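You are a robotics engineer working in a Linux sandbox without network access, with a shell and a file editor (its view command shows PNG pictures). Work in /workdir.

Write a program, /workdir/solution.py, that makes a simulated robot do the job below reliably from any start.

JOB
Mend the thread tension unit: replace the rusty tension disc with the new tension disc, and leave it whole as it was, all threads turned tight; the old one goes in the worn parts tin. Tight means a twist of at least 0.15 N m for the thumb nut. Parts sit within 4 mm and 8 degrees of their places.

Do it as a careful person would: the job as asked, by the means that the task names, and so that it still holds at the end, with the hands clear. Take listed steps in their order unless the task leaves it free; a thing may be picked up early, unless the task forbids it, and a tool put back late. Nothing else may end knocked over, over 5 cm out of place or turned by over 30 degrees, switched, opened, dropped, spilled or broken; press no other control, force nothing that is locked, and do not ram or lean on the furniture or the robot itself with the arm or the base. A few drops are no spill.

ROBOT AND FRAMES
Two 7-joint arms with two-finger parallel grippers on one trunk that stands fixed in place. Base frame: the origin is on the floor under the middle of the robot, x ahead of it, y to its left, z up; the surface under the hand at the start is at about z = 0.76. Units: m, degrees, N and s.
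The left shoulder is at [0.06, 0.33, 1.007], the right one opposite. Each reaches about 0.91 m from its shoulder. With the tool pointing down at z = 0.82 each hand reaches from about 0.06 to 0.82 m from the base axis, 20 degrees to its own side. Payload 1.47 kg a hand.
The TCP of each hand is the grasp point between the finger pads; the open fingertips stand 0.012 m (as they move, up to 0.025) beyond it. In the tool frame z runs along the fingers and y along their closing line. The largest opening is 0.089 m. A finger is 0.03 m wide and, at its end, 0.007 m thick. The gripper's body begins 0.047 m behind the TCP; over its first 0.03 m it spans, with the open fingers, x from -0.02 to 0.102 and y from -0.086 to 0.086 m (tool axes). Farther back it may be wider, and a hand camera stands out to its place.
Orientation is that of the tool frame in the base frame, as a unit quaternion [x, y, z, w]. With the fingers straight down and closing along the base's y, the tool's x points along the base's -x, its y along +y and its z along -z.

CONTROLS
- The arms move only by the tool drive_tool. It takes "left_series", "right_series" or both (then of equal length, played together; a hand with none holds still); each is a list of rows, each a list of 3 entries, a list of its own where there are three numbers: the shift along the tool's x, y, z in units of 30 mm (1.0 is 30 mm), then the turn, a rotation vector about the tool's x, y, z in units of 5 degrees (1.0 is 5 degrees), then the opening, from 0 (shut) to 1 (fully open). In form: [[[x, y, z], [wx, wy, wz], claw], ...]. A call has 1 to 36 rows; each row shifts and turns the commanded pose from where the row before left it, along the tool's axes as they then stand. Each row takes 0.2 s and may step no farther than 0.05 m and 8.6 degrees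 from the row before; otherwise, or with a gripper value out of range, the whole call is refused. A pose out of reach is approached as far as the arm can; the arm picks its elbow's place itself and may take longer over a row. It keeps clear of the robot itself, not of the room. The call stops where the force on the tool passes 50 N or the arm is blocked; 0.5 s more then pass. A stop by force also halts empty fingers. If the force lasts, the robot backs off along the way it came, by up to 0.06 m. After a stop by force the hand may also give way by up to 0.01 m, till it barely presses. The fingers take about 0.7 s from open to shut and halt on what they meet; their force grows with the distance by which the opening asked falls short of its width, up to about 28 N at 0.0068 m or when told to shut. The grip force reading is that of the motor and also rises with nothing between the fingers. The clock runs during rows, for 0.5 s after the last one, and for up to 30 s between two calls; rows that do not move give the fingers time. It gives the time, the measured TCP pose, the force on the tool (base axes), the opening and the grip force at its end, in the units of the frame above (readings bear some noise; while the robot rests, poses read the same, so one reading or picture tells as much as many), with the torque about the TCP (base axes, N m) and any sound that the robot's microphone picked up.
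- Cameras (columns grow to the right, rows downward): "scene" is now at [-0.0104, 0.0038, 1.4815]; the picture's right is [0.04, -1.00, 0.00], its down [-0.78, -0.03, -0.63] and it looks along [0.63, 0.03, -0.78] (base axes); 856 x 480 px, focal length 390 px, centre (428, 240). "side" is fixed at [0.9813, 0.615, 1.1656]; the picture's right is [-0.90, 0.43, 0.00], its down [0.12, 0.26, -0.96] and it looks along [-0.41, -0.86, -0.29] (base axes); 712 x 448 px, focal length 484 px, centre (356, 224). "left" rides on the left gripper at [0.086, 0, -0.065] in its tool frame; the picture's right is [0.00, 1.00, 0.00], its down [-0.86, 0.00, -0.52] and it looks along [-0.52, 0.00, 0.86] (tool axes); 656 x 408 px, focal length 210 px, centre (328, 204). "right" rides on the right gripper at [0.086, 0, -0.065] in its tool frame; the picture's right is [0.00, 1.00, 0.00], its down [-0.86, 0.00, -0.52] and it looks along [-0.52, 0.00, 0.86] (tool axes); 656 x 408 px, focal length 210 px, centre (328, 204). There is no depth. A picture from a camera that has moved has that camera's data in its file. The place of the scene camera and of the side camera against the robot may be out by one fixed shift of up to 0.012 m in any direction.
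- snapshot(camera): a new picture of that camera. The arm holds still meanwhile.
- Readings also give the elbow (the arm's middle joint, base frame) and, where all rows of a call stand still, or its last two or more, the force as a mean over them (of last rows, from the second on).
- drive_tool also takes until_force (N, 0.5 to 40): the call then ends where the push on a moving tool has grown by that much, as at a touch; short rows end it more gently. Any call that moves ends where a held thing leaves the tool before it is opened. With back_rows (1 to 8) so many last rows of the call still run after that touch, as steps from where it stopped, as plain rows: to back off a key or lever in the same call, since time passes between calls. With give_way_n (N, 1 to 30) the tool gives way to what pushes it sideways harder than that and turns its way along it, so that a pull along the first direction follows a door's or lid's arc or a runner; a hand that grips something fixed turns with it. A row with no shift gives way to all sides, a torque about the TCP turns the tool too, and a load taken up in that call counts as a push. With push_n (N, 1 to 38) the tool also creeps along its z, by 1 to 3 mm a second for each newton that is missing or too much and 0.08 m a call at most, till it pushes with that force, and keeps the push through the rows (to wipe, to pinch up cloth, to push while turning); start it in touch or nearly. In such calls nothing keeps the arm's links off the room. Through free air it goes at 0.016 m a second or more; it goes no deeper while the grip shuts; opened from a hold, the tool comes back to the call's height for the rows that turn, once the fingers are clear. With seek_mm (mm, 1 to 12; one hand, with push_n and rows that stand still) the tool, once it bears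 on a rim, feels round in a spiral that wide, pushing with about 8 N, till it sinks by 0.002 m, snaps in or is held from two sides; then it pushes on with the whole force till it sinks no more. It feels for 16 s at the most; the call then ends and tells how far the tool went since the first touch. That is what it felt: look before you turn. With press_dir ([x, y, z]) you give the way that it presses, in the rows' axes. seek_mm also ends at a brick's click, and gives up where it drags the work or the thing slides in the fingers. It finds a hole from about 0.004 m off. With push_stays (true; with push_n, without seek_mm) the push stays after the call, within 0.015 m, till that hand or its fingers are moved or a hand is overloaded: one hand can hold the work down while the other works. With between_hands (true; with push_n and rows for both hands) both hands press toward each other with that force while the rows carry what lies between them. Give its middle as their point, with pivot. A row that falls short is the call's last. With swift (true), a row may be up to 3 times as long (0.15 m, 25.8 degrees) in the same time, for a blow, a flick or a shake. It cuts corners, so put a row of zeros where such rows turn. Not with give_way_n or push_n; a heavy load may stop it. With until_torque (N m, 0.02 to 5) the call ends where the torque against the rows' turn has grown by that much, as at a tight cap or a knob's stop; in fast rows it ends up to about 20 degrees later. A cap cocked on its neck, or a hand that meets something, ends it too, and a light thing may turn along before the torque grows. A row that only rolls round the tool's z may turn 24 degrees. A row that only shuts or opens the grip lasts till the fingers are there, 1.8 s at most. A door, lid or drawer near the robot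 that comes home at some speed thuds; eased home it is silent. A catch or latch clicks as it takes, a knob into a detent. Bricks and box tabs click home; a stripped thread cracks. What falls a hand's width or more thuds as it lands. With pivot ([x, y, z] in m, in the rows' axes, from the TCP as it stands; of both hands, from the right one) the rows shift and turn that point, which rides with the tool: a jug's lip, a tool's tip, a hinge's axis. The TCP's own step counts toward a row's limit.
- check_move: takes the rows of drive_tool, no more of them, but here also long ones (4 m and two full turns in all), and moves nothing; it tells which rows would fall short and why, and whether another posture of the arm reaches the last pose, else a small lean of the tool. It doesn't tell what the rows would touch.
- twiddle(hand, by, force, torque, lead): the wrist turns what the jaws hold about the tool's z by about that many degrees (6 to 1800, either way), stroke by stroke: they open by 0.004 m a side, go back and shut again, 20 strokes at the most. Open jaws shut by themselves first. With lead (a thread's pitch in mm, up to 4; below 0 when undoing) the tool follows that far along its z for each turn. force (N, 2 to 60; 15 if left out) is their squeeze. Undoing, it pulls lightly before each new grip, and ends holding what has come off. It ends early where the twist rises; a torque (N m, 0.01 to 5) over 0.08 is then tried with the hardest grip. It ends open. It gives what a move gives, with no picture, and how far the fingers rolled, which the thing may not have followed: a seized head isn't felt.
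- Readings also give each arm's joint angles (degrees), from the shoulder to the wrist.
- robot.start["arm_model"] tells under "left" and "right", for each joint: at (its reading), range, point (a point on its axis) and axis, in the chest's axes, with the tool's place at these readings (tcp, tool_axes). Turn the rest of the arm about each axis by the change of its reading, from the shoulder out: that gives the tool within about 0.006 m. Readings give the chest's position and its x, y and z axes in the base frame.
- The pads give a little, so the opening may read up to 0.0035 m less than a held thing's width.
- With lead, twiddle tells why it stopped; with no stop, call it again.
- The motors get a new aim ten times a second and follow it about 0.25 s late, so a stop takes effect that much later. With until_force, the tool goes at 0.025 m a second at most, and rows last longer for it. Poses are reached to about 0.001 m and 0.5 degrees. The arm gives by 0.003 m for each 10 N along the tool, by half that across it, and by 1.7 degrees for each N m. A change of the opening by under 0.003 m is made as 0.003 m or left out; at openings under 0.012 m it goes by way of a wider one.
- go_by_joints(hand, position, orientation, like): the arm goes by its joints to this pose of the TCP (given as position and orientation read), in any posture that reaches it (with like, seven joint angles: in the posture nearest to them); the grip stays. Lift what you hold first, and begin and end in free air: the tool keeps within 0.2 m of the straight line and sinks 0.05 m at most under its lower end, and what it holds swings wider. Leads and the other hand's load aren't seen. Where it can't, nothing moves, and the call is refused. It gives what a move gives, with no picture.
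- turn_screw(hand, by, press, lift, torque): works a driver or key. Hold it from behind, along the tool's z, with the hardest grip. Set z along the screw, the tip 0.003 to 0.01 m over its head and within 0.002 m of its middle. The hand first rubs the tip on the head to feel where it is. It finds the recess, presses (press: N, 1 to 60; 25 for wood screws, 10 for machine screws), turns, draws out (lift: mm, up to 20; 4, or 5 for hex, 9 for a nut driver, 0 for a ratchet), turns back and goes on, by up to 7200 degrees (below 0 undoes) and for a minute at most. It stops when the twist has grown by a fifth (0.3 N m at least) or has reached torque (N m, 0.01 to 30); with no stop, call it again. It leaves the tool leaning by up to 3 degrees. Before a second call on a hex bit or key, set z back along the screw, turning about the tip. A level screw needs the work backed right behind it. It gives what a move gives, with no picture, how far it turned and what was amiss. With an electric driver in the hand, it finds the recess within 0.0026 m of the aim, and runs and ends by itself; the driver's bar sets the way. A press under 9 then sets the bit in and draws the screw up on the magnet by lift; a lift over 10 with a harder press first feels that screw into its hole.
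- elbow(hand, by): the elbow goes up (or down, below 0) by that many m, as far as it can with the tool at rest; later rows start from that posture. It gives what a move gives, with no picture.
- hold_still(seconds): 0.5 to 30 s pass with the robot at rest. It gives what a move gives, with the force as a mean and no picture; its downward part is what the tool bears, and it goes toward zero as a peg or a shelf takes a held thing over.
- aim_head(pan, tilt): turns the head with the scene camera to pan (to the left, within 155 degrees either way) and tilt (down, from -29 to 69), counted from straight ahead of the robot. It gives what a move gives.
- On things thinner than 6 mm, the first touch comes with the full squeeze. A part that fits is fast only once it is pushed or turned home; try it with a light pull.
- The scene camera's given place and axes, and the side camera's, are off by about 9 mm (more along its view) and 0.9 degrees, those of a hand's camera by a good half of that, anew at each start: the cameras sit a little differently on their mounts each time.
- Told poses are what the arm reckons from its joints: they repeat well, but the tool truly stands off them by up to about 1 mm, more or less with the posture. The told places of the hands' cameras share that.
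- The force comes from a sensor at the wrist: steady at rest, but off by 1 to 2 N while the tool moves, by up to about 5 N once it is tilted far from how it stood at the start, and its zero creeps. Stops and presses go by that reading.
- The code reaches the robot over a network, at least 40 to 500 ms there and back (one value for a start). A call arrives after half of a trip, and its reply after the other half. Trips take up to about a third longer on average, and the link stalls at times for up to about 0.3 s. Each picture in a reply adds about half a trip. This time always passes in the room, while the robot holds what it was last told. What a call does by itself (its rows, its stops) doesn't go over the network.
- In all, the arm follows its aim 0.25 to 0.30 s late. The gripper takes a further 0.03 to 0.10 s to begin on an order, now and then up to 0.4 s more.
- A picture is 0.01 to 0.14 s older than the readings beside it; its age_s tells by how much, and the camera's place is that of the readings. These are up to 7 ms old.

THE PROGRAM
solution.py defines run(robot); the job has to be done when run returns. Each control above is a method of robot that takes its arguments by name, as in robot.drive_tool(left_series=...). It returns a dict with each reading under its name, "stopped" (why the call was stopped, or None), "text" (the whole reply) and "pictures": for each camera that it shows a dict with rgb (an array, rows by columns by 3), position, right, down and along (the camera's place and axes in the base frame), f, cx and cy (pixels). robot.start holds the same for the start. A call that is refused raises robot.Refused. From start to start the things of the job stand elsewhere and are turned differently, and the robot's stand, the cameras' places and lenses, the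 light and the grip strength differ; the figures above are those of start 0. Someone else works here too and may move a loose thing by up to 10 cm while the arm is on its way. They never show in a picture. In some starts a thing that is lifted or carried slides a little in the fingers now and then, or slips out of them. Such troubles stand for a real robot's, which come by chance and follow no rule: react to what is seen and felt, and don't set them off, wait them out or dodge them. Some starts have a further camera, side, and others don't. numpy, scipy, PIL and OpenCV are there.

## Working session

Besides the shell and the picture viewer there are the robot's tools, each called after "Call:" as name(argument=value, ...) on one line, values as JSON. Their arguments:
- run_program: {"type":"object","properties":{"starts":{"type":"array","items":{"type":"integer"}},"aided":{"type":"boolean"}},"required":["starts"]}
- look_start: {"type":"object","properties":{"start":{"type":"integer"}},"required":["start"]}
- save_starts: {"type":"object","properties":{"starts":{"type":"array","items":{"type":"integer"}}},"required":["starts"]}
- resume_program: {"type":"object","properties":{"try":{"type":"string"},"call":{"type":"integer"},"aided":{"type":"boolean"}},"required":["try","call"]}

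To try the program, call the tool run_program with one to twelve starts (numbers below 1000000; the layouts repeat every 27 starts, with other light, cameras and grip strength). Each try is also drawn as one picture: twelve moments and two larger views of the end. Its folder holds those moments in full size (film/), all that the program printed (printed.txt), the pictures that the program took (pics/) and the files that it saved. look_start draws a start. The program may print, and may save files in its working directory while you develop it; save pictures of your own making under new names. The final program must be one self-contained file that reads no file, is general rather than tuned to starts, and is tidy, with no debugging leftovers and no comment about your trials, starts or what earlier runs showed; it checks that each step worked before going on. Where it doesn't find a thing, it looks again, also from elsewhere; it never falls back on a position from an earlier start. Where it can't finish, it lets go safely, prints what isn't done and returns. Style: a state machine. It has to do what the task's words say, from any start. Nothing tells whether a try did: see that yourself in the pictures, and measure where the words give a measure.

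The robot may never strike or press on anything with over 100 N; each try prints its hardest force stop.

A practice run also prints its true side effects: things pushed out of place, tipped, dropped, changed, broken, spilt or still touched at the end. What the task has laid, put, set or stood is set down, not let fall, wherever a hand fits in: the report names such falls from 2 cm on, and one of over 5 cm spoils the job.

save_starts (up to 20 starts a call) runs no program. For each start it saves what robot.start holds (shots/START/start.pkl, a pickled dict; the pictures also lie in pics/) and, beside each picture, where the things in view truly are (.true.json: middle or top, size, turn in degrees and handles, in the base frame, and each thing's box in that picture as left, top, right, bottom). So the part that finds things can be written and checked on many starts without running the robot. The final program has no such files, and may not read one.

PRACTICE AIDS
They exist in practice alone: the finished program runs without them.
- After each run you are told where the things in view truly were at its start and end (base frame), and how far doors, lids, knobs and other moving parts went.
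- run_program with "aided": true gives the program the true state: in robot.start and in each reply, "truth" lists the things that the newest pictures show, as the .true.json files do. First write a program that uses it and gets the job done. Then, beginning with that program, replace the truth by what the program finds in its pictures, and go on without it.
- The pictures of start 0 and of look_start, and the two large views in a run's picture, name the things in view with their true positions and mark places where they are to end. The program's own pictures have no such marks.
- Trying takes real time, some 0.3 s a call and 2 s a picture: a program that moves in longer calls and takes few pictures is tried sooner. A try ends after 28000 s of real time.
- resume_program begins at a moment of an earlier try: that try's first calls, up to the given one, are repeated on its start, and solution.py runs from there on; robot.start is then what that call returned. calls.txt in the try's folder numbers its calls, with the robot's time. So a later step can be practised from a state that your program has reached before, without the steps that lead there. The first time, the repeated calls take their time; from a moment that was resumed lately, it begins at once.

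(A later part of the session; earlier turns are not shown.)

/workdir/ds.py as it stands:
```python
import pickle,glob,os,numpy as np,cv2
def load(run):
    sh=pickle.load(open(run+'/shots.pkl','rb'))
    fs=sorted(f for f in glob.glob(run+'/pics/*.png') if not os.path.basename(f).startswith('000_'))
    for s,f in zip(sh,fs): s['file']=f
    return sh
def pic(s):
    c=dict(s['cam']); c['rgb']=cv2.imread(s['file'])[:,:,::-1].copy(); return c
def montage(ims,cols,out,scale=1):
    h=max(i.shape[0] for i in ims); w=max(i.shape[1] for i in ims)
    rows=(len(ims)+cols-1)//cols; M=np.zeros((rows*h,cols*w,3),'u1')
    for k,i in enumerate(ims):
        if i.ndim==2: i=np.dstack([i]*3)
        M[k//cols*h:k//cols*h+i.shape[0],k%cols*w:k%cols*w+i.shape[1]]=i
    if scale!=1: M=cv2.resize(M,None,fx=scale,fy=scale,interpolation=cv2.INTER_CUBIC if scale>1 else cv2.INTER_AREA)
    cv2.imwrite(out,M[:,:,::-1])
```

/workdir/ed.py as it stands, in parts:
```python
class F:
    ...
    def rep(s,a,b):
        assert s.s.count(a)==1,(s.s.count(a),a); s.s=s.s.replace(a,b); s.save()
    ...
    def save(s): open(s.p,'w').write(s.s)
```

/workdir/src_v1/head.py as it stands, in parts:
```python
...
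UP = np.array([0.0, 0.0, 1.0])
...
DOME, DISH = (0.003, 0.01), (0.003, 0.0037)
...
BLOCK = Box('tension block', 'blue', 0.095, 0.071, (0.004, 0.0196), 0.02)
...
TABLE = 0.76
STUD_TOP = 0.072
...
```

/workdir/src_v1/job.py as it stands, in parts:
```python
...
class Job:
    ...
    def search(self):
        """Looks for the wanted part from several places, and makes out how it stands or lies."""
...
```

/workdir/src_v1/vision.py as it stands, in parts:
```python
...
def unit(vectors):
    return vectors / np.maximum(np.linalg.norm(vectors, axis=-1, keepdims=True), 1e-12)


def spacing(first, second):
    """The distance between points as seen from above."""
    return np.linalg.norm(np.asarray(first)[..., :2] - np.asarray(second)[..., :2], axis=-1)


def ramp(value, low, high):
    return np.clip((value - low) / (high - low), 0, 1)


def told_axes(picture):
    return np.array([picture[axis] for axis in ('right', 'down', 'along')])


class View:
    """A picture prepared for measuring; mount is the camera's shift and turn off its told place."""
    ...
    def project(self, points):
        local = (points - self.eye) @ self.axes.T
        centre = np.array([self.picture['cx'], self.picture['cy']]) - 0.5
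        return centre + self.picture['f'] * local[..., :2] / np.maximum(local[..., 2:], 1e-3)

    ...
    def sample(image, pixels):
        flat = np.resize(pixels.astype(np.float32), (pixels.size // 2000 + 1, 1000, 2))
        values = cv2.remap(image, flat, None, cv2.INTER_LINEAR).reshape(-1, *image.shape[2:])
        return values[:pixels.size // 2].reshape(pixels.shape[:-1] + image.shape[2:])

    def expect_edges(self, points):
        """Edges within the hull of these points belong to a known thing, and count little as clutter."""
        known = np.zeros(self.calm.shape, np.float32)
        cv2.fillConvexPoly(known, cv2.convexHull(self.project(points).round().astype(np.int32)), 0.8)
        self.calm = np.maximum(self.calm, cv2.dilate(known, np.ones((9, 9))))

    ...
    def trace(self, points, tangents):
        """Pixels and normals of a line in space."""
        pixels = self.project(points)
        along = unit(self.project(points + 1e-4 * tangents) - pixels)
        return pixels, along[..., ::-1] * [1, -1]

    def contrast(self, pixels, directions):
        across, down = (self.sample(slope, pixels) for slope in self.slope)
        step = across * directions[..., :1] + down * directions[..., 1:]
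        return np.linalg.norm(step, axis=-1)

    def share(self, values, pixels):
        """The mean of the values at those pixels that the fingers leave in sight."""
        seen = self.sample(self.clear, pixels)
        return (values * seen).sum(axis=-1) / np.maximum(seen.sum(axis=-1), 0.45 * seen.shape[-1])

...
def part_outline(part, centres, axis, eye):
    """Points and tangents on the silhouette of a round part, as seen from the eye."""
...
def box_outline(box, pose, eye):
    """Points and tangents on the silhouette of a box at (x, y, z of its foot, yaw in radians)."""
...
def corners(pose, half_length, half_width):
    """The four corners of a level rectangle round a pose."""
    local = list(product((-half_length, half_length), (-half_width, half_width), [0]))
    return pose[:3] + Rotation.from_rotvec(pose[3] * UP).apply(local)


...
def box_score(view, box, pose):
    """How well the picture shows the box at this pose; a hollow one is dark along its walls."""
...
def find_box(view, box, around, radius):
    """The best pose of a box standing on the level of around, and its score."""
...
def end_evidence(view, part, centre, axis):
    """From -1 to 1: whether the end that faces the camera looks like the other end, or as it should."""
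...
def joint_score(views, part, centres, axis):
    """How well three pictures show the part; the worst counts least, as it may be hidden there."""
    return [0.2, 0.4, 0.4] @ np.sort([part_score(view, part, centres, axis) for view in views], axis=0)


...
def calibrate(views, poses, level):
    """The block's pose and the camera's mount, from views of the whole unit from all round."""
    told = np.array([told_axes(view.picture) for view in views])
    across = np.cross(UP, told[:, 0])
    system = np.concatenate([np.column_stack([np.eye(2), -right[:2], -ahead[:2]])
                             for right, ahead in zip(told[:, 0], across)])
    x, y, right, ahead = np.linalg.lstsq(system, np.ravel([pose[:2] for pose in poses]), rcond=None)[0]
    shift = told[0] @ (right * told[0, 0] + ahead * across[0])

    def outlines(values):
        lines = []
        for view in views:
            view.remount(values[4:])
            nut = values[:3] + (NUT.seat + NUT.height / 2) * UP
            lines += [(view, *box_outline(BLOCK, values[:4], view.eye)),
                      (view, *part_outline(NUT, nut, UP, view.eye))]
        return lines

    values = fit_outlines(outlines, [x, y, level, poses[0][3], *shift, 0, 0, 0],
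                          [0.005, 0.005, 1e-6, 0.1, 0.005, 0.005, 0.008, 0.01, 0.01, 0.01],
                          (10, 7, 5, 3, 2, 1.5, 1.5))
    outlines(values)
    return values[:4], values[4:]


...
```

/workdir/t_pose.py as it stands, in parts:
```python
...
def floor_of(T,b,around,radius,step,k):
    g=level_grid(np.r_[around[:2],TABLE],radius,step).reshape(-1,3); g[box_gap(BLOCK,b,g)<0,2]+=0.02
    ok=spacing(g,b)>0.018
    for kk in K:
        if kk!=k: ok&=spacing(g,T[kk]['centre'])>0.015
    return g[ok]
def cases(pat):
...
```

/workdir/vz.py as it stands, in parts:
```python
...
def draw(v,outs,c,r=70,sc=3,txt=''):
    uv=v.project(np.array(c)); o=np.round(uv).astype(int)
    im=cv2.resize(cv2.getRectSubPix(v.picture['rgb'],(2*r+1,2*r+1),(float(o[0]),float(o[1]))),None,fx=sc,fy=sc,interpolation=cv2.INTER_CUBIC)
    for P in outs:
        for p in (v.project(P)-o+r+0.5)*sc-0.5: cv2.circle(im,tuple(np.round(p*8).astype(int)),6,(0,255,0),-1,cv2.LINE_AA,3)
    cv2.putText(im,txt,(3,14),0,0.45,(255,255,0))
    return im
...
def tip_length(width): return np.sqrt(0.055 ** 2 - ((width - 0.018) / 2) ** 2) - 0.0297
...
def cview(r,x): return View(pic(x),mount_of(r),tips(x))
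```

```bash
cd /workdir && cat vz.py && cat > t_m110.py <<'E'
exec(open('/workdir/vz.py').read())
import json,sys
from PIL import Image
def P(d,n):
    j=json.load(open(f'{d}/pics/{n}.json')); p={k:(np.array(v) if isinstance(v,list) else v) for k,v in j.items()}
    p['rgb']=np.array(Image.open(f'{d}/pics/{n}.png').convert('RGB')); return p
d='runs/025_start110'
for names in (['012','014','016','019','021'],['036','039','041','044','046']):
    views=[View(P(d,n+'_right')) for n in names]
    poses=[]
    for v in views:
        pose,sc=find_box(v,BLOCK,np.array([0.713,-0.123,TABLE]),0.14); poses.append(pose); print(pose,sc)
    b,m=calibrate(views,poses,TABLE); print('->',b,m,[round(box_score(v,BLOCK,b),2) for v in views])
    ims=[]
    for v in views:
        im=v.picture['rgb'].copy()
        for p in v.project(box_outline(BLOCK,b,v.eye)[0]): cv2.circle(im,tuple(int(round(x)) for x in p),1,(255,0,0),-1)
        ims.append(im)
    ims.append(0*im)
    Image.fromarray(np.vstack([np.hstack(ims[:3]),np.hstack(ims[3:])])).save(f'pics/m110_{names[0]}.png')
E
python3 t_m110.py
```

```text
import sys,time; sys.path.insert(0,'/workdir')
from ds import *
exec(open('/workdir/src/head.py').read()+open('/workdir/src/vision.py').read())
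K={'nut':NUT,'cup':CUP,'old':OLD,'new':NEW,'spr':SPRING}
def draw(v,outs,c,r=70,sc=3,txt=''):
    uv=v.project(np.array(c)); o=np.round(uv).astype(int)
    im=cv2.resize(cv2.getRectSubPix(v.picture['rgb'],(2*r+1,2*r+1),(float(o[0]),float(o[1]))),None,fx=sc,fy=sc,interpolation=cv2.INTER_CUBIC)
    for P in outs:
        for p in (v.project(P)-o+r+0.5)*sc-0.5: cv2.circle(im,tuple(np.round(p*8).astype(int)),6,(0,255,0),-1,cv2.LINE_AA,3)
    cv2.putText(im,txt,(3,14),0,0.45,(255,255,0))
    return im
def paint(v):
    o=np.zeros(v.shade.shape+(3,))
    for k,c in dict(blue=(0,80,255),red=(255,0,0),rust=(255,120,0),brass=(255,255,0),steel=(200,200,200),black=(0,130,0)).items(): o+=v.colour(k)[...,None]*c
    return np.clip(o,0,255).astype('u1')

def tip_length(width): return np.sqrt(0.055 ** 2 - ((width - 0.018) / 2) ** 2) - 0.0297
def tips(x):
    l=x['last']; side=x['camera']; w=l[side+'_gripper_width']
    R=Rotation.from_quat(l[side+'_orientation'])
    return np.array([R.apply([[xx,sg*w/2,tip_length(w)] for xx in(-0.009,0.009)])+l[side+'_position'] for sg in(1,-1)])

import pickle as _p,os
def mount_of(r):
    f=r+'/mount.pkl'
    if not os.path.exists(f):
        sh=[x for x in load(r) if 'look<measure' in x['tag']][-5:]
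        vs=[View(pic(x),fingertips=tips(x)) for x in sh]; c=np.r_[sh[-1]['truth']['blk']['centre'][:2],TABLE]
        _p.dump(calibrate(vs,[find_box(v,BLOCK,c,0.1)[0] for v in vs],TABLE)[1],open(f,'wb'))
    return _p.load(open(f,'rb'))
def cview(r,x): return View(pic(x),mount_of(r),tips(x))
[ 0.7165265  -0.12287876  0.76        0.90975755] 0.5125322838918795
[ 0.7118735  -0.12534073  0.76000001  0.91957013] 0.5512516147879567
[ 0.71181224 -0.12036352  0.76000001  0.91505781] 0.43654906443055774
[ 0.71462081 -0.12148558  0.76        0.91803489] 0.4685254438718589
[ 0.71301656 -0.12038303  0.76000001  0.91579653] 0.3246629590994392
-> [ 0.71311    -0.12274122  0.76        0.9316829 ] [ 0.00027274 -0.00113359  0.00760762  0.00018959  0.00251346 -0.01449494] [np.float64(0.85), np.float64(0.82), np.float64(0.78), np.float64(0.81), np.float64(0.74)]
[ 0.71626876 -0.12268227  0.76000001  0.91036983] 0.49624578556709087
[ 0.7125835  -0.12569863  0.76000001  0.91885166] 0.5466851579324342
[ 0.71227979 -0.11972357  0.76        0.92013442] 0.4999716693556093
[ 0.71535818 -0.12140191  0.76        0.91702803] 0.5390200166654404
[ 0.71400437 -0.11964766  0.76        0.91848006] 0.5686474962008783
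-> [ 0.71285869 -0.1226857   0.76        0.9306102 ] [ 0.00063094 -0.00079662  0.00813433  0.00113017  0.00133078 -0.01325082] [np.float64(0.85), np.float64(0.82), np.float64(0.8), np.float64(0.77), np.float64(0.76)]
```

```bash
cd /workdir && cat > t_m110.py <<'E'
exec(open('/workdir/vz.py').read())
import json,sys
from PIL import Image
def P(d,n):
    j=json.load(open(f'{d}/pics/{n}.json')); p={k:(np.array(v) if isinstance(v,list) else v) for k,v in j.items()}
    p['rgb']=np.array(Image.open(f'{d}/pics/{n}.png').convert('RGB')); return p
def ft(p,w=0.05):
    # tool axes from the camera axes
    M=np.array([[0,1,0],[-0.8572,0,-0.515],[-0.515,0,0.8572]]); R=told_axes(p).T@M
    tcp=p['position']-R@[0.086,0,-0.065]
    return np.array([[tcp+R@[x,s*w/2,tip_length(w)] for x in(-0.009,0.009)] for s in (1,-1)])
if __name__=='__main__':
  d='runs/025_start110'
  rough=find_box(View(P(d,'005_scene')),BLOCK,np.array([0.6,0,TABLE]),0.4); print(rough)
  for names in (['012','014','016','019','021'],['036','039','041','044','046']):
    views=[View(P(d,n+'_right'),fingertips=ft(P(d,n+'_right'))) for n in names]
    poses=[]
    for v in views:
        pose,sc=find_box(v,BLOCK,rough[0][:3],0.14); poses.append(pose); print(pose,sc)
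    b,m=calibrate(views,poses,TABLE); print('->',b,m,[round(box_score(v,BLOCK,b),2) for v in views])
E
python3 t_m110.py
```

```text
(array([ 0.70847342, -0.11088976,  0.76      ,  0.9120202 ]), np.float64(0.8520697255846271))
[ 0.73073714 -0.11841023  0.76        2.48457896] 0.5135351140735059
[ 0.71185995 -0.12535387  0.76000001  0.91883184] 0.5518162152335614
[ 0.71181256 -0.12036385  0.76        0.91508101] 0.436551838177355
[ 0.71466495 -0.12144989  0.76000001  0.91767968] 0.46844084681858994
[ 0.71300978 -0.12035749  0.76000001  0.91787   ] 0.32759468936329583
-> [ 0.71171512 -0.12316067  0.76        2.36755836] [ 0.01266911 -0.00063689 -0.00055904  0.00986768 -0.08282381 -0.06342084] [np.float64(0.49), np.float64(0.26), np.float64(0.29), np.float64(0.29), np.float64(0.24)]
[ 0.71627286 -0.1226446   0.76        0.91191649] 0.49916526637642056
[ 0.71258314 -0.12569792  0.76000001  0.91882951] 0.5466858606915208
[ 0.71225547 -0.11970599  0.76        0.92080964] 0.500098482606894
[ 0.71535653 -0.12142159  0.76        0.91770023] 0.532622855787941
[ 0.71389528 -0.11983255  0.76        0.91801169] 0.5743441859961109
-> [ 0.71285851 -0.12268582  0.76        0.93061388] [ 0.00063123 -0.00079664  0.00813417  0.00112937  0.0013288  -0.01324953] [np.float64(0.85), np.float64(0.82), np.float64(0.8), np.float64(0.77), np.float64(0.76)]
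```

```bash
cd /workdir && cat ed.py ds.py trip.py t_flip.py && python3 - <<'E'
from ed import *
f=F('vision')
f.rep('''    told = np.array([told_axes(view.picture) for view in views])
    across = np.cross(UP, told[:, 0])
    system = np.concatenate([np.column_stack([np.eye(2), -right[:2], -ahead[:2]])
                             for right, ahead in zip(told[:, 0], across)])
    x, y, right, ahead = np.linalg.lstsq(system, np.ravel([pose[:2] for pose in poses]), rcond=None)[0]
''','''    poses = np.array(poses)
    agreement = np.cos(2 * (poses[:, 3, None] - poses[:, 3]))
    typical = agreement.sum(axis=1).argmax()
    trusted = agreement[typical] > 0.9
    told = np.array([told_axes(view.picture) for view in views])[trusted]
    across = np.cross(UP, told[:, 0])
    system = np.concatenate([np.column_stack([np.eye(2), -right[:2], -ahead[:2]])
                             for right, ahead in zip(told[:, 0], across)])
    x, y, right, ahead = np.linalg.lstsq(system, poses[trusted, :2].ravel(), rcond=None)[0]
''')
f.rep("poses[0][3], *shift","poses[typical, 3], *shift")
E
python3 t_m110.py | grep -- '->'
```

```text
class F:
    def __init__(s,n): s.p='/workdir/src/%s.py'%n; s.s=open(s.p).read()
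    def rep(s,a,b):
        assert s.s.count(a)==1,(s.s.count(a),a); s.s=s.s.replace(a,b); s.save()
    def all(s,a,b):
        assert a in s.s,a; s.s=s.s.replace(a,b); s.save()
    def fn(s,name,b):
        "replace method/function name by text b"
        import re
        m=re.search(r'^( *)def %s\('%name,s.s,re.M); assert m,name
        ind=m.group(1); e=re.compile(r'^ {0,%d}[^ \n]'%len(ind),re.M).search(s.s,s.s.index('\n',m.end())+1)
        end=e.start() if e else len(s.s); old=s.s[m.start():end]; tail=old[len(old.rstrip('\n')):]
        s.s=s.s[:m.start()]+(b.strip('\n')+tail if b.strip() else '')+s.s[end:]; s.save()
    def save(s): open(s.p,'w').write(s.s)
import pickle,glob,os,numpy as np,cv2
def load(run):
    sh=pickle.load(open(run+'/shots.pkl','rb'))
    fs=sorted(f for f in glob.glob(run+'/pics/*.png') if not os.path.basename(f).startswith('000_'))
    for s,f in zip(sh,fs): s['file']=f
    return sh
def pic(s):
    c=dict(s['cam']); c['rgb']=cv2.imread(s['file'])[:,:,::-1].copy(); return c
def montage(ims,cols,out,scale=1):
    h=max(i.shape[0] for i in ims); w=max(i.shape[1] for i in ims)
    rows=(len(ims)+cols-1)//cols; M=np.zeros((rows*h,cols*w,3),'u1')
    for k,i in enumerate(ims):
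        if i.ndim==2: i=np.dstack([i]*3)
        M[k//cols*h:k//cols*h+i.shape[0],k%cols*w:k%cols*w+i.shape[1]]=i
    if scale!=1: M=cv2.resize(M,None,fx=scale,fy=scale,interpolation=cv2.INTER_CUBIC if scale>1 else cv2.INTER_AREA)
    cv2.imwrite(out,M[:,:,::-1])
from vz import *
def triples(pat='runs/021*'):
    out=[]
    for r in sorted(glob.glob(pat)):
        if not os.path.exists(r+'/shots.pkl'): continue
        sh=[x for x in load(r) if 'views_from' in x['tag']]
        for i in range(0,len(sh)-2,3):
            S=sh[i:i+3]; P=np.array([x['last'][x['camera']+'_position'] for x in S])
            if np.ptp(P,axis=0).max()>0.005: continue
            out.append((r,S,P[0]))
    return out
from t_pose import *
from dataclasses import replace
K['old']=replace(OLD,ends=NEW.ends); cnt={}
for r,S,T,k,part,c,vs,b,P in cases('runs/02[0123]*'):
    if k=='spr' or spacing(c,P)>0.04: continue
    cnt[r,k,T[k]['tilt']]=cnt.get((r,k,T[k]['tilt']),0)+1
    if cnt[r,k,T[k]['tilt']]>1+(T[k]['tilt']>20): continue
    foot=corners(b,0.0475,0.0355)
    for v in vs: v.expect_edges(np.vstack([foot,foot+0.02*UP,b[:3]+STUD_TOP*UP]))
    fl=floor_of(T,b,c,0.008,0.001,k); t=time.time()
    s,p,a=locate_part(vs,part,fl,18); t=time.time()-t
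    a2=-a; s2=joint_score(vs,part,fl+rest_height(part,a2)*UP,a2).max()
    print(k,'T%-3d'%T[k]['tilt'],'%-18s'%(r[5:]+' %d'%S[-1]['n']),'%.2f (flipped %.2f) tilt %d'%(s,s2,tl(a)),(1000*(p-c)).round(),'%.1fs'%t,'  <<<<' if abs(tl(a)-T[k]['tilt'])>20 else '',flush=True)
-> [ 0.71310898 -0.12274227  0.76        0.93160742] [ 0.00026708 -0.00113231  0.00761553  0.00020506  0.00253293 -0.01444739] [np.float64(0.85), np.float64(0.82), np.float64(0.78), np.float64(0.81), np.float64(0.74)]
-> [ 0.71285856 -0.12268573  0.76        0.93062174] [ 0.00063054 -0.00079749  0.00813439  0.00112509  0.00133274 -0.01325858] [np.float64(0.85), np.float64(0.82), np.float64(0.8), np.float64(0.77), np.float64(0.76)]
```

```bash
cd /workdir && cat t_pose.py | head -40 && cat > t_up.py <<'E'
from t_pose import *
ims=[]; seen={}
for r,S,T,k,part,c,vs,b,P in cases('runs/024*'):
    if k!='new' or spacing(c,P)>0.04: continue
    key=(r,T[k]['tilt']>90); seen[key]=seen.get(key,0)+1
    if seen[key]>1: continue
    ax=UP*(1 if T[k]['tilt']<90 else -1)
    for v in vs: ims.append(draw(v,[],c,r=36,sc=3,txt='%s t%d'%(r[-2:],T[k]['tilt'])))
montage(ims,6,'pics/up.png')
E
python3 t_up.py
```

```text
from trip import *
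import sys
def floor_of(T,b,around,radius,step,k):
    g=level_grid(np.r_[around[:2],TABLE],radius,step).reshape(-1,3); g[box_gap(BLOCK,b,g)<0,2]+=0.02
    ok=spacing(g,b)>0.018
    for kk in K:
        if kk!=k: ok&=spacing(g,T[kk]['centre'])>0.015
    return g[ok]
def cases(pat):
    for r,S,P in triples(pat):
        if P[2]>0.9: continue
        T=S[-1]['truth']; vs=None
        for k,part in K.items():
            c=np.array(T[k]['centre'])
            if spacing(c,P)<0.075 and spacing(c,T['blk']['centre'])>0.02 and c[2]>0.7 and all(np.allclose(x['truth'][k]['centre'],c,atol=0.002) for x in S):
                vs=vs or [cview(r,x) for x in S]
                b=np.r_[T['blk']['centre'][:2],TABLE,np.radians(T['blk']['yaw'])]
                yield r,S,T,k,part,c,vs,b,P
def tl(a): return np.degrees(np.arccos(np.clip(a[2],-1,1)))
if __name__=='__main__':
  for r,S,T,k,part,c,vs,b,P in cases(sys.argv[1]):
    fl=floor_of(T,b,c,0.012,0.001,k); res={}
    for axis in AXES:
        cs=fl+rest_height(part,axis)*UP; sc=joint_score(vs,part,cs,axis); t=int(round(tl(axis)))
        if sc.max()>res.get(t,(0,))[0]: res[t]=(sc.max(),cs[sc.argmax()],axis)
    out=[]
    for t,(s,cc,a) in res.items():
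        f=fit_pose(vs,part,cc,a); out.append('%d:%.2f>%.2f%s'%(t,s,f[0],'(%d)'%tl(f[2]) if t in(30,60) else ''))
    print(r[9:],S[0]['n'],k,'T%d gap%d d%d'%(T[k]['tilt'],1000*box_gap(BLOCK,b,c),1000*spacing(c,P)),' '.join(out),flush=True)
```

View /workdir/pics/up.png

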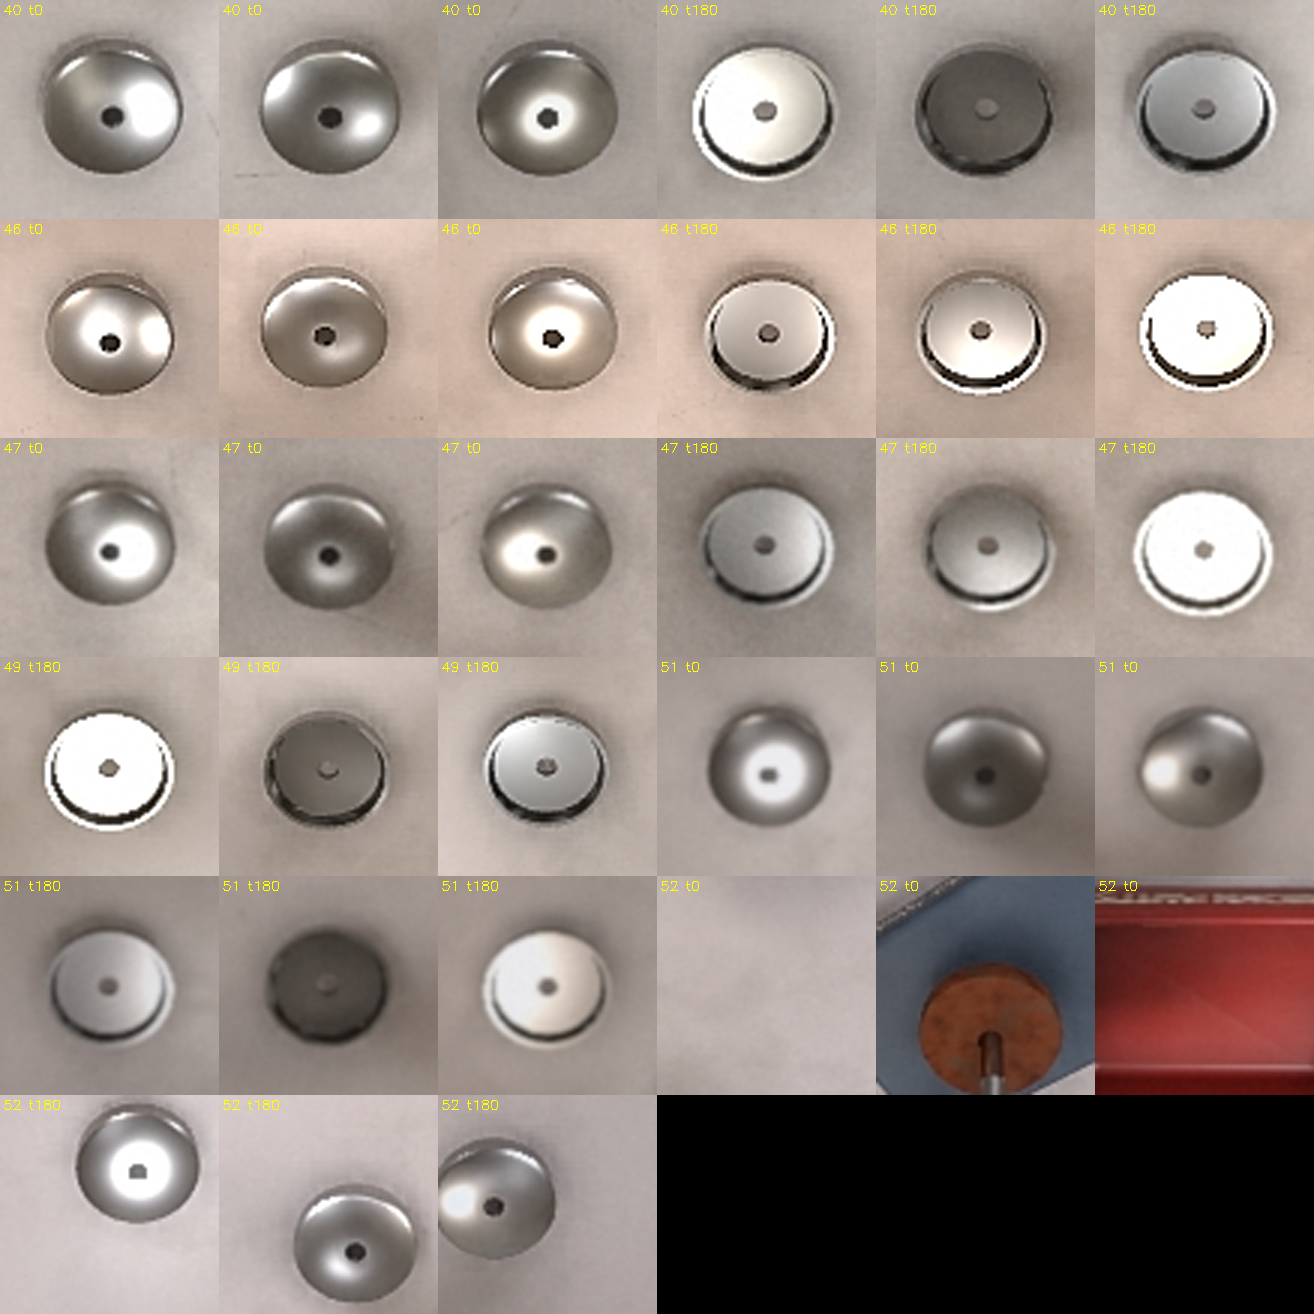

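```bash
cd /workdir && cat > t_cases.py <<'E'
from t_pose import *
out=[]; seen={}
for r,S,T,k,part,c,vs,b,P in cases('runs/02[0-4]*'):
    if k not in('new','cup') or spacing(c,P)>0.04: continue
    if len(load(r))!=len([f for f in glob.glob(r+'/pics/*.png') if '000_' not in f]): continue
    t=T[k]['tilt']
    if 10<t<170: continue
    key=(r,k,t>90); seen[key]=seen.get(key,0)+1
    if seen[key]>(3 if t>90 else 1): continue
    fl=floor_of(T,b,c,0.004,0.001,k)+part.height/2*UP
    foot=corners(b,0.0475,0.0355)
    for v in vs: v.expect_edges(np.vstack([foot,foot+0.02*UP,b[:3]+STUD_TOP*UP]))
    sc=joint_score(vs,part,fl,UP)
    out.append(dict(r=r,k=k,t=t,c=fl[sc.argmax()],s=sc.max(),S=S,true=c,b=b))
pickle.dump(out,open('ends.pkl','wb')); print(len(out),[(k,t,sum(o['k']==k and (o['t']>90)==t for o in out)) for k in('new','cup') for t in(0,1)])
E
python3 t_cases.py; cat > t_ends.py <<'E'
from t_pose import *
C=pickle.load(open('ends.pkl','rb'))
def sharp(view,centre,part,radius,height):
    sight=unit(view.eye-centre); toward=unit(sight*[1,1,0])
    spokes=Rotation.from_rotvec(np.outer(np.linspace(-50,50,7),UP),degrees=True).apply(toward)
    arc=centre+(height-part.height/2)*UP+radius*spokes
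    pixels,normals=view.trace(arc,np.cross(UP,spokes))
    return view.share(view.contrast(pixels,normals)-view.contrast(pixels,normals[...,::-1]*[1,-1]),pixels)
for k in('new','cup'):
  part=K[k]; R=part.diameter/2
  rs=np.arange(-R-0.001,-R+0.007,0.001)
  print(k,(rs*1000).round(1))
  for o in sorted([o for o in C if o['k']==k],key=lambda o:o['t']):
    vs=[cview(o['r'],x) for x in o['S']]
    print('%-12s t%3d s%.2f'%(o['r'][5:],o['t'],o['s']),(1000*(o['c']-o['true'])).round(),'ev %5.2f'%sum(end_evidence(v,part,o['c'],UP) for v in vs),np.round([100*np.mean([sharp(v,o['c'],part,r,0.0037) for v in vs]) for r in rs]).astype(int))
E
python3 t_ends.py
```

```text
41 [('new', 0, 10), ('new', 1, 18), ('cup', 0, 13), ('cup', 1, 0)]
new [-20.7 -19.7 -18.6 -17.6 -16.6 -15.6 -14.6 -13.6]
023_start34  t  0 s0.84 [1. 0. 0.] ev  2.45 [7 2 2 3 4 5 5 5]
023_start38  t  0 s0.86 [0. 0. 0.] ev  1.62 [7 2 2 2 3 3 3 2]
023_start39  t  0 s0.78 [-2. -3.  0.] ev  0.63 [8 5 1 1 1 1 1 1]
023_start42  t  0 s0.82 [1. 0. 0.] ev  2.20 [ 4  1  1  0  0  0 -1 -1]
023_start44  t  0 s0.75 [1. 1. 0.] ev  1.93 [9 4 3 3 3 3 3 2]
024_start40  t  0 s0.88 [0. 0. 0.] ev  2.48 [8 3 2 2 2 3 3 3]
024_start46  t  0 s0.86 [0. 1. 0.] ev  2.49 [3 2 2 2 2 3 4 4]
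024_start47  t  0 s0.83 [-1.  0.  0.] ev  2.17 [9 4 2 3 3 5 5 6]
024_start51  t  0 s0.83 [-1.  0.  0.] ev  2.10 [7 2 1 2 3 3 4 4]
024_start52  t  0 s0.03 [-1.  2.  0.] ev -0.50 [-1  0  0  0  0  0  0  0]
024_start40  t180 s0.62 [-1. -2.  0.] ev -0.24 [18 16 18 13 12  7  2  0]
024_start40  t180 s0.53 [-1. -1.  0.] ev -0.08 [18 16 18 14 11  5  2  1]
024_start40  t180 s0.67 [ 1. -2.  0.] ev -0.42 [14 17 15 10 11 12  6  1]
024_start46  t180 s0.53 [-2.  2.  0.] ev -0.60 [29 25 18 19 19 11  3  0]
024_start46  t180 s0.45 [ 2. -1.  0.] ev -0.08 [27 27 16 11 17 11  3  0]
024_start46  t180 s0.62 [1. 0. 0.] ev -0.54 [ 9 11 17 14  7  2  1  1]
024_start47  t180 s0.58 [0. 0. 0.] ev -2.55 [24 13 15 25 20  8  1  0]
024_start47  t180 s0.63 [-1.  1.  0.] ev -0.57 [14 20 20 17 17 14  6  1]
024_start47  t180 s0.64 [0. 1. 0.] ev -1.46 [16 18 19 17 20 14  5  1]
024_start49  t180 s0.68 [0. 0. 0.] ev -2.06 [22  7 16 28 19  6  1  0]
024_start49  t180 s0.60 [-1. -1.  0.] ev -0.95 [18 16 18 17 16  8  2  1]
024_start49  t180 s0.68 [0. 0. 0.] ev -2.30 [16  7 15 22 14  4  1  1]
024_start51  t180 s0.60 [-1. -2.  0.] ev  1.20 [12 15 14 10  7  6  3  1]
024_start51  t180 s0.58 [0. 1. 0.] ev -0.38 [12 16 10 13 12  7  2  1]
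024_start51  t180 s0.64 [ 0. -1.  0.] ev -1.24 [11  8 15 15 10  3  0  0]
024_start52  t180 s0.31 [-4. -4.  0.] ev  0.36 [ 1  0  0  0  0  0  0 -1]
024_start52  t180 s0.13 [-4. -4.  0.] ev  0.40 [-3 -3 -4 -4 -4 -4 -4 -5]
024_start52  t180 s0.57 [4. 2. 0.] ev  1.03 [14 14 24 18  5  8 11  7]
cup [-16.2 -15.2 -14.2 -13.2 -12.2 -11.2 -10.2  -9.2]
021_start10  t  0 s0.82 [-1.  0.  0.] ev  2.70 [17 20 25 21 11  4  2  0]
021_start4   t  0 s0.80 [ 0. -3.  0.] ev  2.07 [19 23 16 13 14  8  3  1]
021_start6   t  0 s0.86 [-1.  0.  0.] ev  2.69 [22 16 22 20 12  5  1  0]
022_start28  t  0 s0.80 [0. 1. 0.] ev  2.46 [22 17 19 21 12  4  0  0]
022_start48  t  0 s0.86 [0. 1. 0.] ev  2.73 [24 11 19 20 10  4  1  0]
023_start35  t  0 s0.87 [-1. -2.  0.] ev  2.69 [23 17 15 17 12  7  3  1]
023_start42  t  0 s0.79 [2. 1. 0.] ev  2.58 [13 12 13 13  9  4  2  1]
023_start44  t  0 s0.82 [ 1. -1.  0.] ev  2.67 [22 26 21 22 24 15  5  1]
023_start45  t  0 s0.67 [ 0. -3.  0.] ev  2.36 [21 21 14 17 14  7  3  1]
024_start46  t  0 s0.80 [0. 1. 0.] ev  2.69 [21 14 32 29 14  5  1  1]
024_start47  t  0 s0.81 [-1. -1.  0.] ev  2.66 [23 18 19 21 13  5  2  1]
024_start51  t  0 s0.86 [0. 0. 0.] ev  2.71 [25 12 16 15  8  3  1  0]
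024_start52  t  0 s0.02 [-4.  2.  0.] ev  0.14 [-1  0  0  0  2  2  2  1]
```

```bash
cd /workdir && cat > t_ends2.py <<'E'
from t_pose import *
from dataclasses import replace
C=[o for o in pickle.load(open('ends.pkl','rb')) if 'start52' not in o['r']]
def parts(view, part, centres, axis=UP):
    points, tangents = part_outline(part, centres, axis, view.eye)
    support, outer = view.support(points, tangents, centres)
    spokes = points[..., ::2, :] - np.asarray(centres)[..., None, :]
    inner = view.project(np.concatenate([points[..., ::2, :] - share * spokes for share in (0.25, 0.6)], -2))
    colour = view.share(view.sample(view.colour(part.colour), inner), inner)
    calm = view.share(view.sample(view.calm, outer), outer)
    lighter = np.percentile(view.sample(view.shade, inner), 70, -1) - np.median(view.sample(view.shade, outer), -1)
    return support,colour,calm,1-ramp(lighter, -0.3, -0.6)
for k in('new','cup'):
  part=K[k]; R=part.diameter/2
  W=(-(R-0.0017),0.0037)
  part=replace(part,ends=(DOME,W) if k=='new' else (W,DOME))
  for o in sorted([o for o in C if o['k']==k],key=lambda o:o['t']):
    vs=[cview(o['r'],x) for x in o['S']]
    print('%-12s t%3d s%.2f'%(o['r'][5:],o['t'],o['s']),'ev %5.2f'%sum(end_evidence(v,part,o['c'],UP) for v in vs),' | '.join(' '.join('%.2f'%x for x in parts(v,part,o['true'])) for v in vs))
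E
python3 t_ends2.py
```

```text
023_start34  t  0 s0.84 ev  2.22 0.80 0.81 0.94 1.00 | 0.89 0.97 0.84 0.72 | 0.87 0.90 0.96 1.00
023_start38  t  0 s0.86 ev  1.97 0.96 0.92 0.96 1.00 | 0.87 0.95 0.91 1.00 | 0.82 0.81 0.89 1.00
023_start39  t  0 s0.78 ev  1.63 0.35 0.93 0.80 1.00 | 0.29 0.79 0.86 1.00 | 0.28 0.88 0.93 1.00
023_start42  t  0 s0.82 ev  2.45 0.87 0.86 0.97 1.00 | 0.82 0.76 0.92 1.00 | 0.85 0.84 0.92 1.00
023_start44  t  0 s0.75 ev  2.10 0.81 0.82 0.89 1.00 | 0.78 0.96 0.75 1.00 | 0.76 0.92 0.75 1.00
024_start40  t  0 s0.88 ev  2.37 0.74 0.87 0.95 1.00 | 0.92 0.95 0.86 1.00 | 0.96 0.98 0.98 1.00
024_start46  t  0 s0.86 ev  2.47 0.59 0.65 1.00 1.00 | 0.85 0.93 0.96 1.00 | 0.67 0.79 0.95 1.00
024_start47  t  0 s0.83 ev  2.15 0.59 0.83 0.84 1.00 | 0.86 0.95 0.85 1.00 | 0.83 0.88 0.92 1.00
024_start51  t  0 s0.83 ev  2.06 0.94 0.80 0.99 1.00 | 0.80 0.97 0.96 0.45 | 0.87 0.92 0.97 1.00
024_start40  t180 s0.62 ev -1.47 0.61 0.77 0.99 1.00 | 0.84 1.00 0.89 0.14 | 0.69 0.60 0.79 1.00
024_start40  t180 s0.53 ev -1.53 0.57 0.60 0.86 1.00 | 0.80 1.00 0.76 0.02 | 0.80 0.43 0.95 1.00
024_start40  t180 s0.67 ev -2.03 0.56 0.73 0.84 1.00 | 0.87 1.00 0.75 0.21 | 0.76 0.79 0.95 1.00
024_start46  t180 s0.53 ev -1.59 0.52 0.58 0.98 1.00 | 0.65 0.59 0.96 1.00 | 0.75 0.03 0.91 1.00
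024_start46  t180 s0.45 ev -1.20 0.65 0.19 0.94 1.00 | 0.61 0.47 0.79 1.00 | 0.53 0.19 0.99 1.00
024_start46  t180 s0.62 ev -2.03 0.68 0.79 0.92 1.00 | 0.86 1.00 0.93 0.62 | 0.47 0.04 0.97 1.00
024_start47  t180 s0.58 ev -2.75 0.66 0.66 0.73 1.00 | 0.76 0.89 0.76 1.00 | 0.51 0.32 0.90 1.00
024_start47  t180 s0.63 ev -2.04 0.52 0.69 0.71 1.00 | 0.75 0.77 0.80 1.00 | 0.66 0.58 0.92 1.00
024_start47  t180 s0.64 ev -2.44 0.55 0.61 0.77 1.00 | 0.74 0.77 0.76 1.00 | 0.82 0.66 0.92 1.00
024_start49  t180 s0.68 ev -2.69 0.81 0.39 0.95 1.00 | 0.78 1.00 0.92 0.77 | 0.87 0.66 0.84 1.00
024_start49  t180 s0.60 ev -1.96 0.77 0.42 0.89 1.00 | 0.84 1.00 0.88 0.38 | 0.62 0.66 0.90 1.00
024_start49  t180 s0.68 ev -2.50 0.86 0.77 0.89 1.00 | 0.95 1.00 0.87 0.16 | 0.75 0.70 0.88 1.00
024_start51  t180 s0.60 ev -1.20 0.48 0.69 0.84 1.00 | 0.92 1.00 0.88 0.20 | 0.61 0.68 0.90 1.00
024_start51  t180 s0.58 ev -1.64 0.53 0.64 0.84 1.00 | 0.84 1.00 0.85 0.45 | 0.52 0.47 0.98 1.00
024_start51  t180 s0.64 ev -2.08 0.39 0.65 0.81 1.00 | 0.90 1.00 0.69 0.50 | 0.69 0.81 0.90 1.00
021_start10  t  0 s0.82 ev  2.74 0.90 0.89 0.63 0.14 | 0.96 0.97 0.70 0.00 | 0.87 0.44 0.80 1.00
021_start4   t  0 s0.80 ev  2.03 0.86 0.85 0.34 0.00 | 0.95 0.96 0.46 1.00 | 0.91 0.98 0.79 1.00
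021_start6   t  0 s0.86 ev  2.73 0.96 0.98 0.82 1.00 | 0.96 0.95 0.74 0.00 | 0.96 0.92 0.86 1.00
022_start28  t  0 s0.80 ev  2.47 0.95 0.35 0.82 1.00 | 0.96 0.98 0.87 0.00 | 0.96 0.91 0.84 1.00
022_start48  t  0 s0.86 ev  2.73 0.96 1.00 0.76 1.00 | 0.96 0.99 0.84 0.00 | 0.96 0.92 0.79 1.00
023_start35  t  0 s0.87 ev  2.65 0.96 1.00 0.93 1.00 | 0.96 0.98 0.76 0.99 | 0.96 0.83 0.74 0.00
023_start42  t  0 s0.79 ev  2.60 0.66 0.74 0.68 0.13 | 0.72 0.88 0.49 1.00 | 0.86 0.97 0.22 1.00
023_start44  t  0 s0.82 ev  2.69 0.96 0.99 0.74 1.00 | 0.96 0.88 0.79 0.20 | 0.96 0.75 0.82 1.00
023_start45  t  0 s0.67 ev  2.25 0.79 0.92 0.59 0.97 | 0.74 0.92 0.34 1.00 | 0.89 0.86 0.29 0.94
024_start46  t  0 s0.80 ev  2.77 0.94 0.99 0.91 0.81 | 0.86 0.92 0.88 0.12 | 0.95 0.30 0.85 1.00
024_start47  t  0 s0.81 ev  2.72 0.96 0.75 0.73 1.00 | 0.96 0.98 0.75 0.13 | 0.96 0.97 0.78 1.00
024_start51  t  0 s0.86 ev  2.64 0.95 0.85 0.80 1.00 | 0.96 0.95 0.85 0.00 | 0.96 0.98 0.86 0.60
```

```bash
cd /workdir && for d in runs/02[0-4]*; do [ -f $d/log.txt ] && python3 ev.py $d 2>/dev/null | grep ' c0\.' | sed "s|^|${d#runs/} |"; done > ev_all.txt; python3 - <<'E'
import re
T=[];Fa=[]
for l in open('/workdir/ev_all.txt'):
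    m=re.search(r'(\w{3}) r([\d.]+) e(\d+) c([\d.]+) (\[.*?\])?',l)
    if not m: continue
    e=max(map(abs,eval(m.group(5)))) if m.group(5) else 999
    (T if e<12 else Fa).append((m.group(1),float(m.group(4)),float(m.group(2)),e,l.split()[0]))
for k in('new','cup','spr','nut','old'):
    print(k,'true close',sorted(round(t[1],2) for t in T if t[0]==k)[:10],'rough',sorted(round(t[2],2) for t in T if t[0]==k)[:8],len([t for t in T if t[0]==k]))
    print('    false',sorted([(t[1],t[3],t[4]) for t in Fa if t[0]==k],reverse=True)[:7],len([t for t in Fa if t[0]==k]))
E
```

```text
new true close [0.4, 0.51, 0.54, 0.54, 0.54, 0.58, 0.59, 0.59, 0.6, 0.6] rough [0.46, 0.46, 0.46, 0.47, 0.49, 0.49, 0.5, 0.52] 64
    false [(0.43, 84, '024_start49'), (0.42, 171, '024_start49'), (0.42, 148, '024_start49'), (0.42, 112, '024_start49'), (0.41, 114, '024_start49'), (0.41, 113, '024_start49'), (0.41, 29, '024_start51')] 27
cup true close [0.65, 0.68, 0.68, 0.7, 0.71, 0.75, 0.76, 0.77, 0.78, 0.79] rough [0.67, 0.68, 0.75, 0.77, 0.78, 0.79, 0.81, 0.82] 27
    false [] 0
spr true close [0.51, 0.61, 0.65, 0.69, 0.7, 0.73, 0.73, 0.74, 0.74, 0.76] rough [0.57, 0.58, 0.6, 0.63, 0.64, 0.68, 0.69, 0.71] 19
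    false [(0.41, 110, '023_start39'), (0.36, 759, '021_start8'), (0.33, 119, '023_start39'), (0.0, 999, '023_start39')] 4
nut true close [0.45, 0.46, 0.55, 0.62, 0.63, 0.66, 0.73, 0.76, 0.76, 0.78] rough [0.47, 0.5, 0.6, 0.61, 0.61, 0.62, 0.67, 0.75] 37
    false [] 0
old true close [0.6, 0.6, 0.66, 0.7, 0.7, 0.71, 0.71, 0.71, 0.72, 0.72] rough [0.57, 0.65, 0.69, 0.71, 0.72, 0.73, 0.74, 0.74] 43
    false [] 0
```

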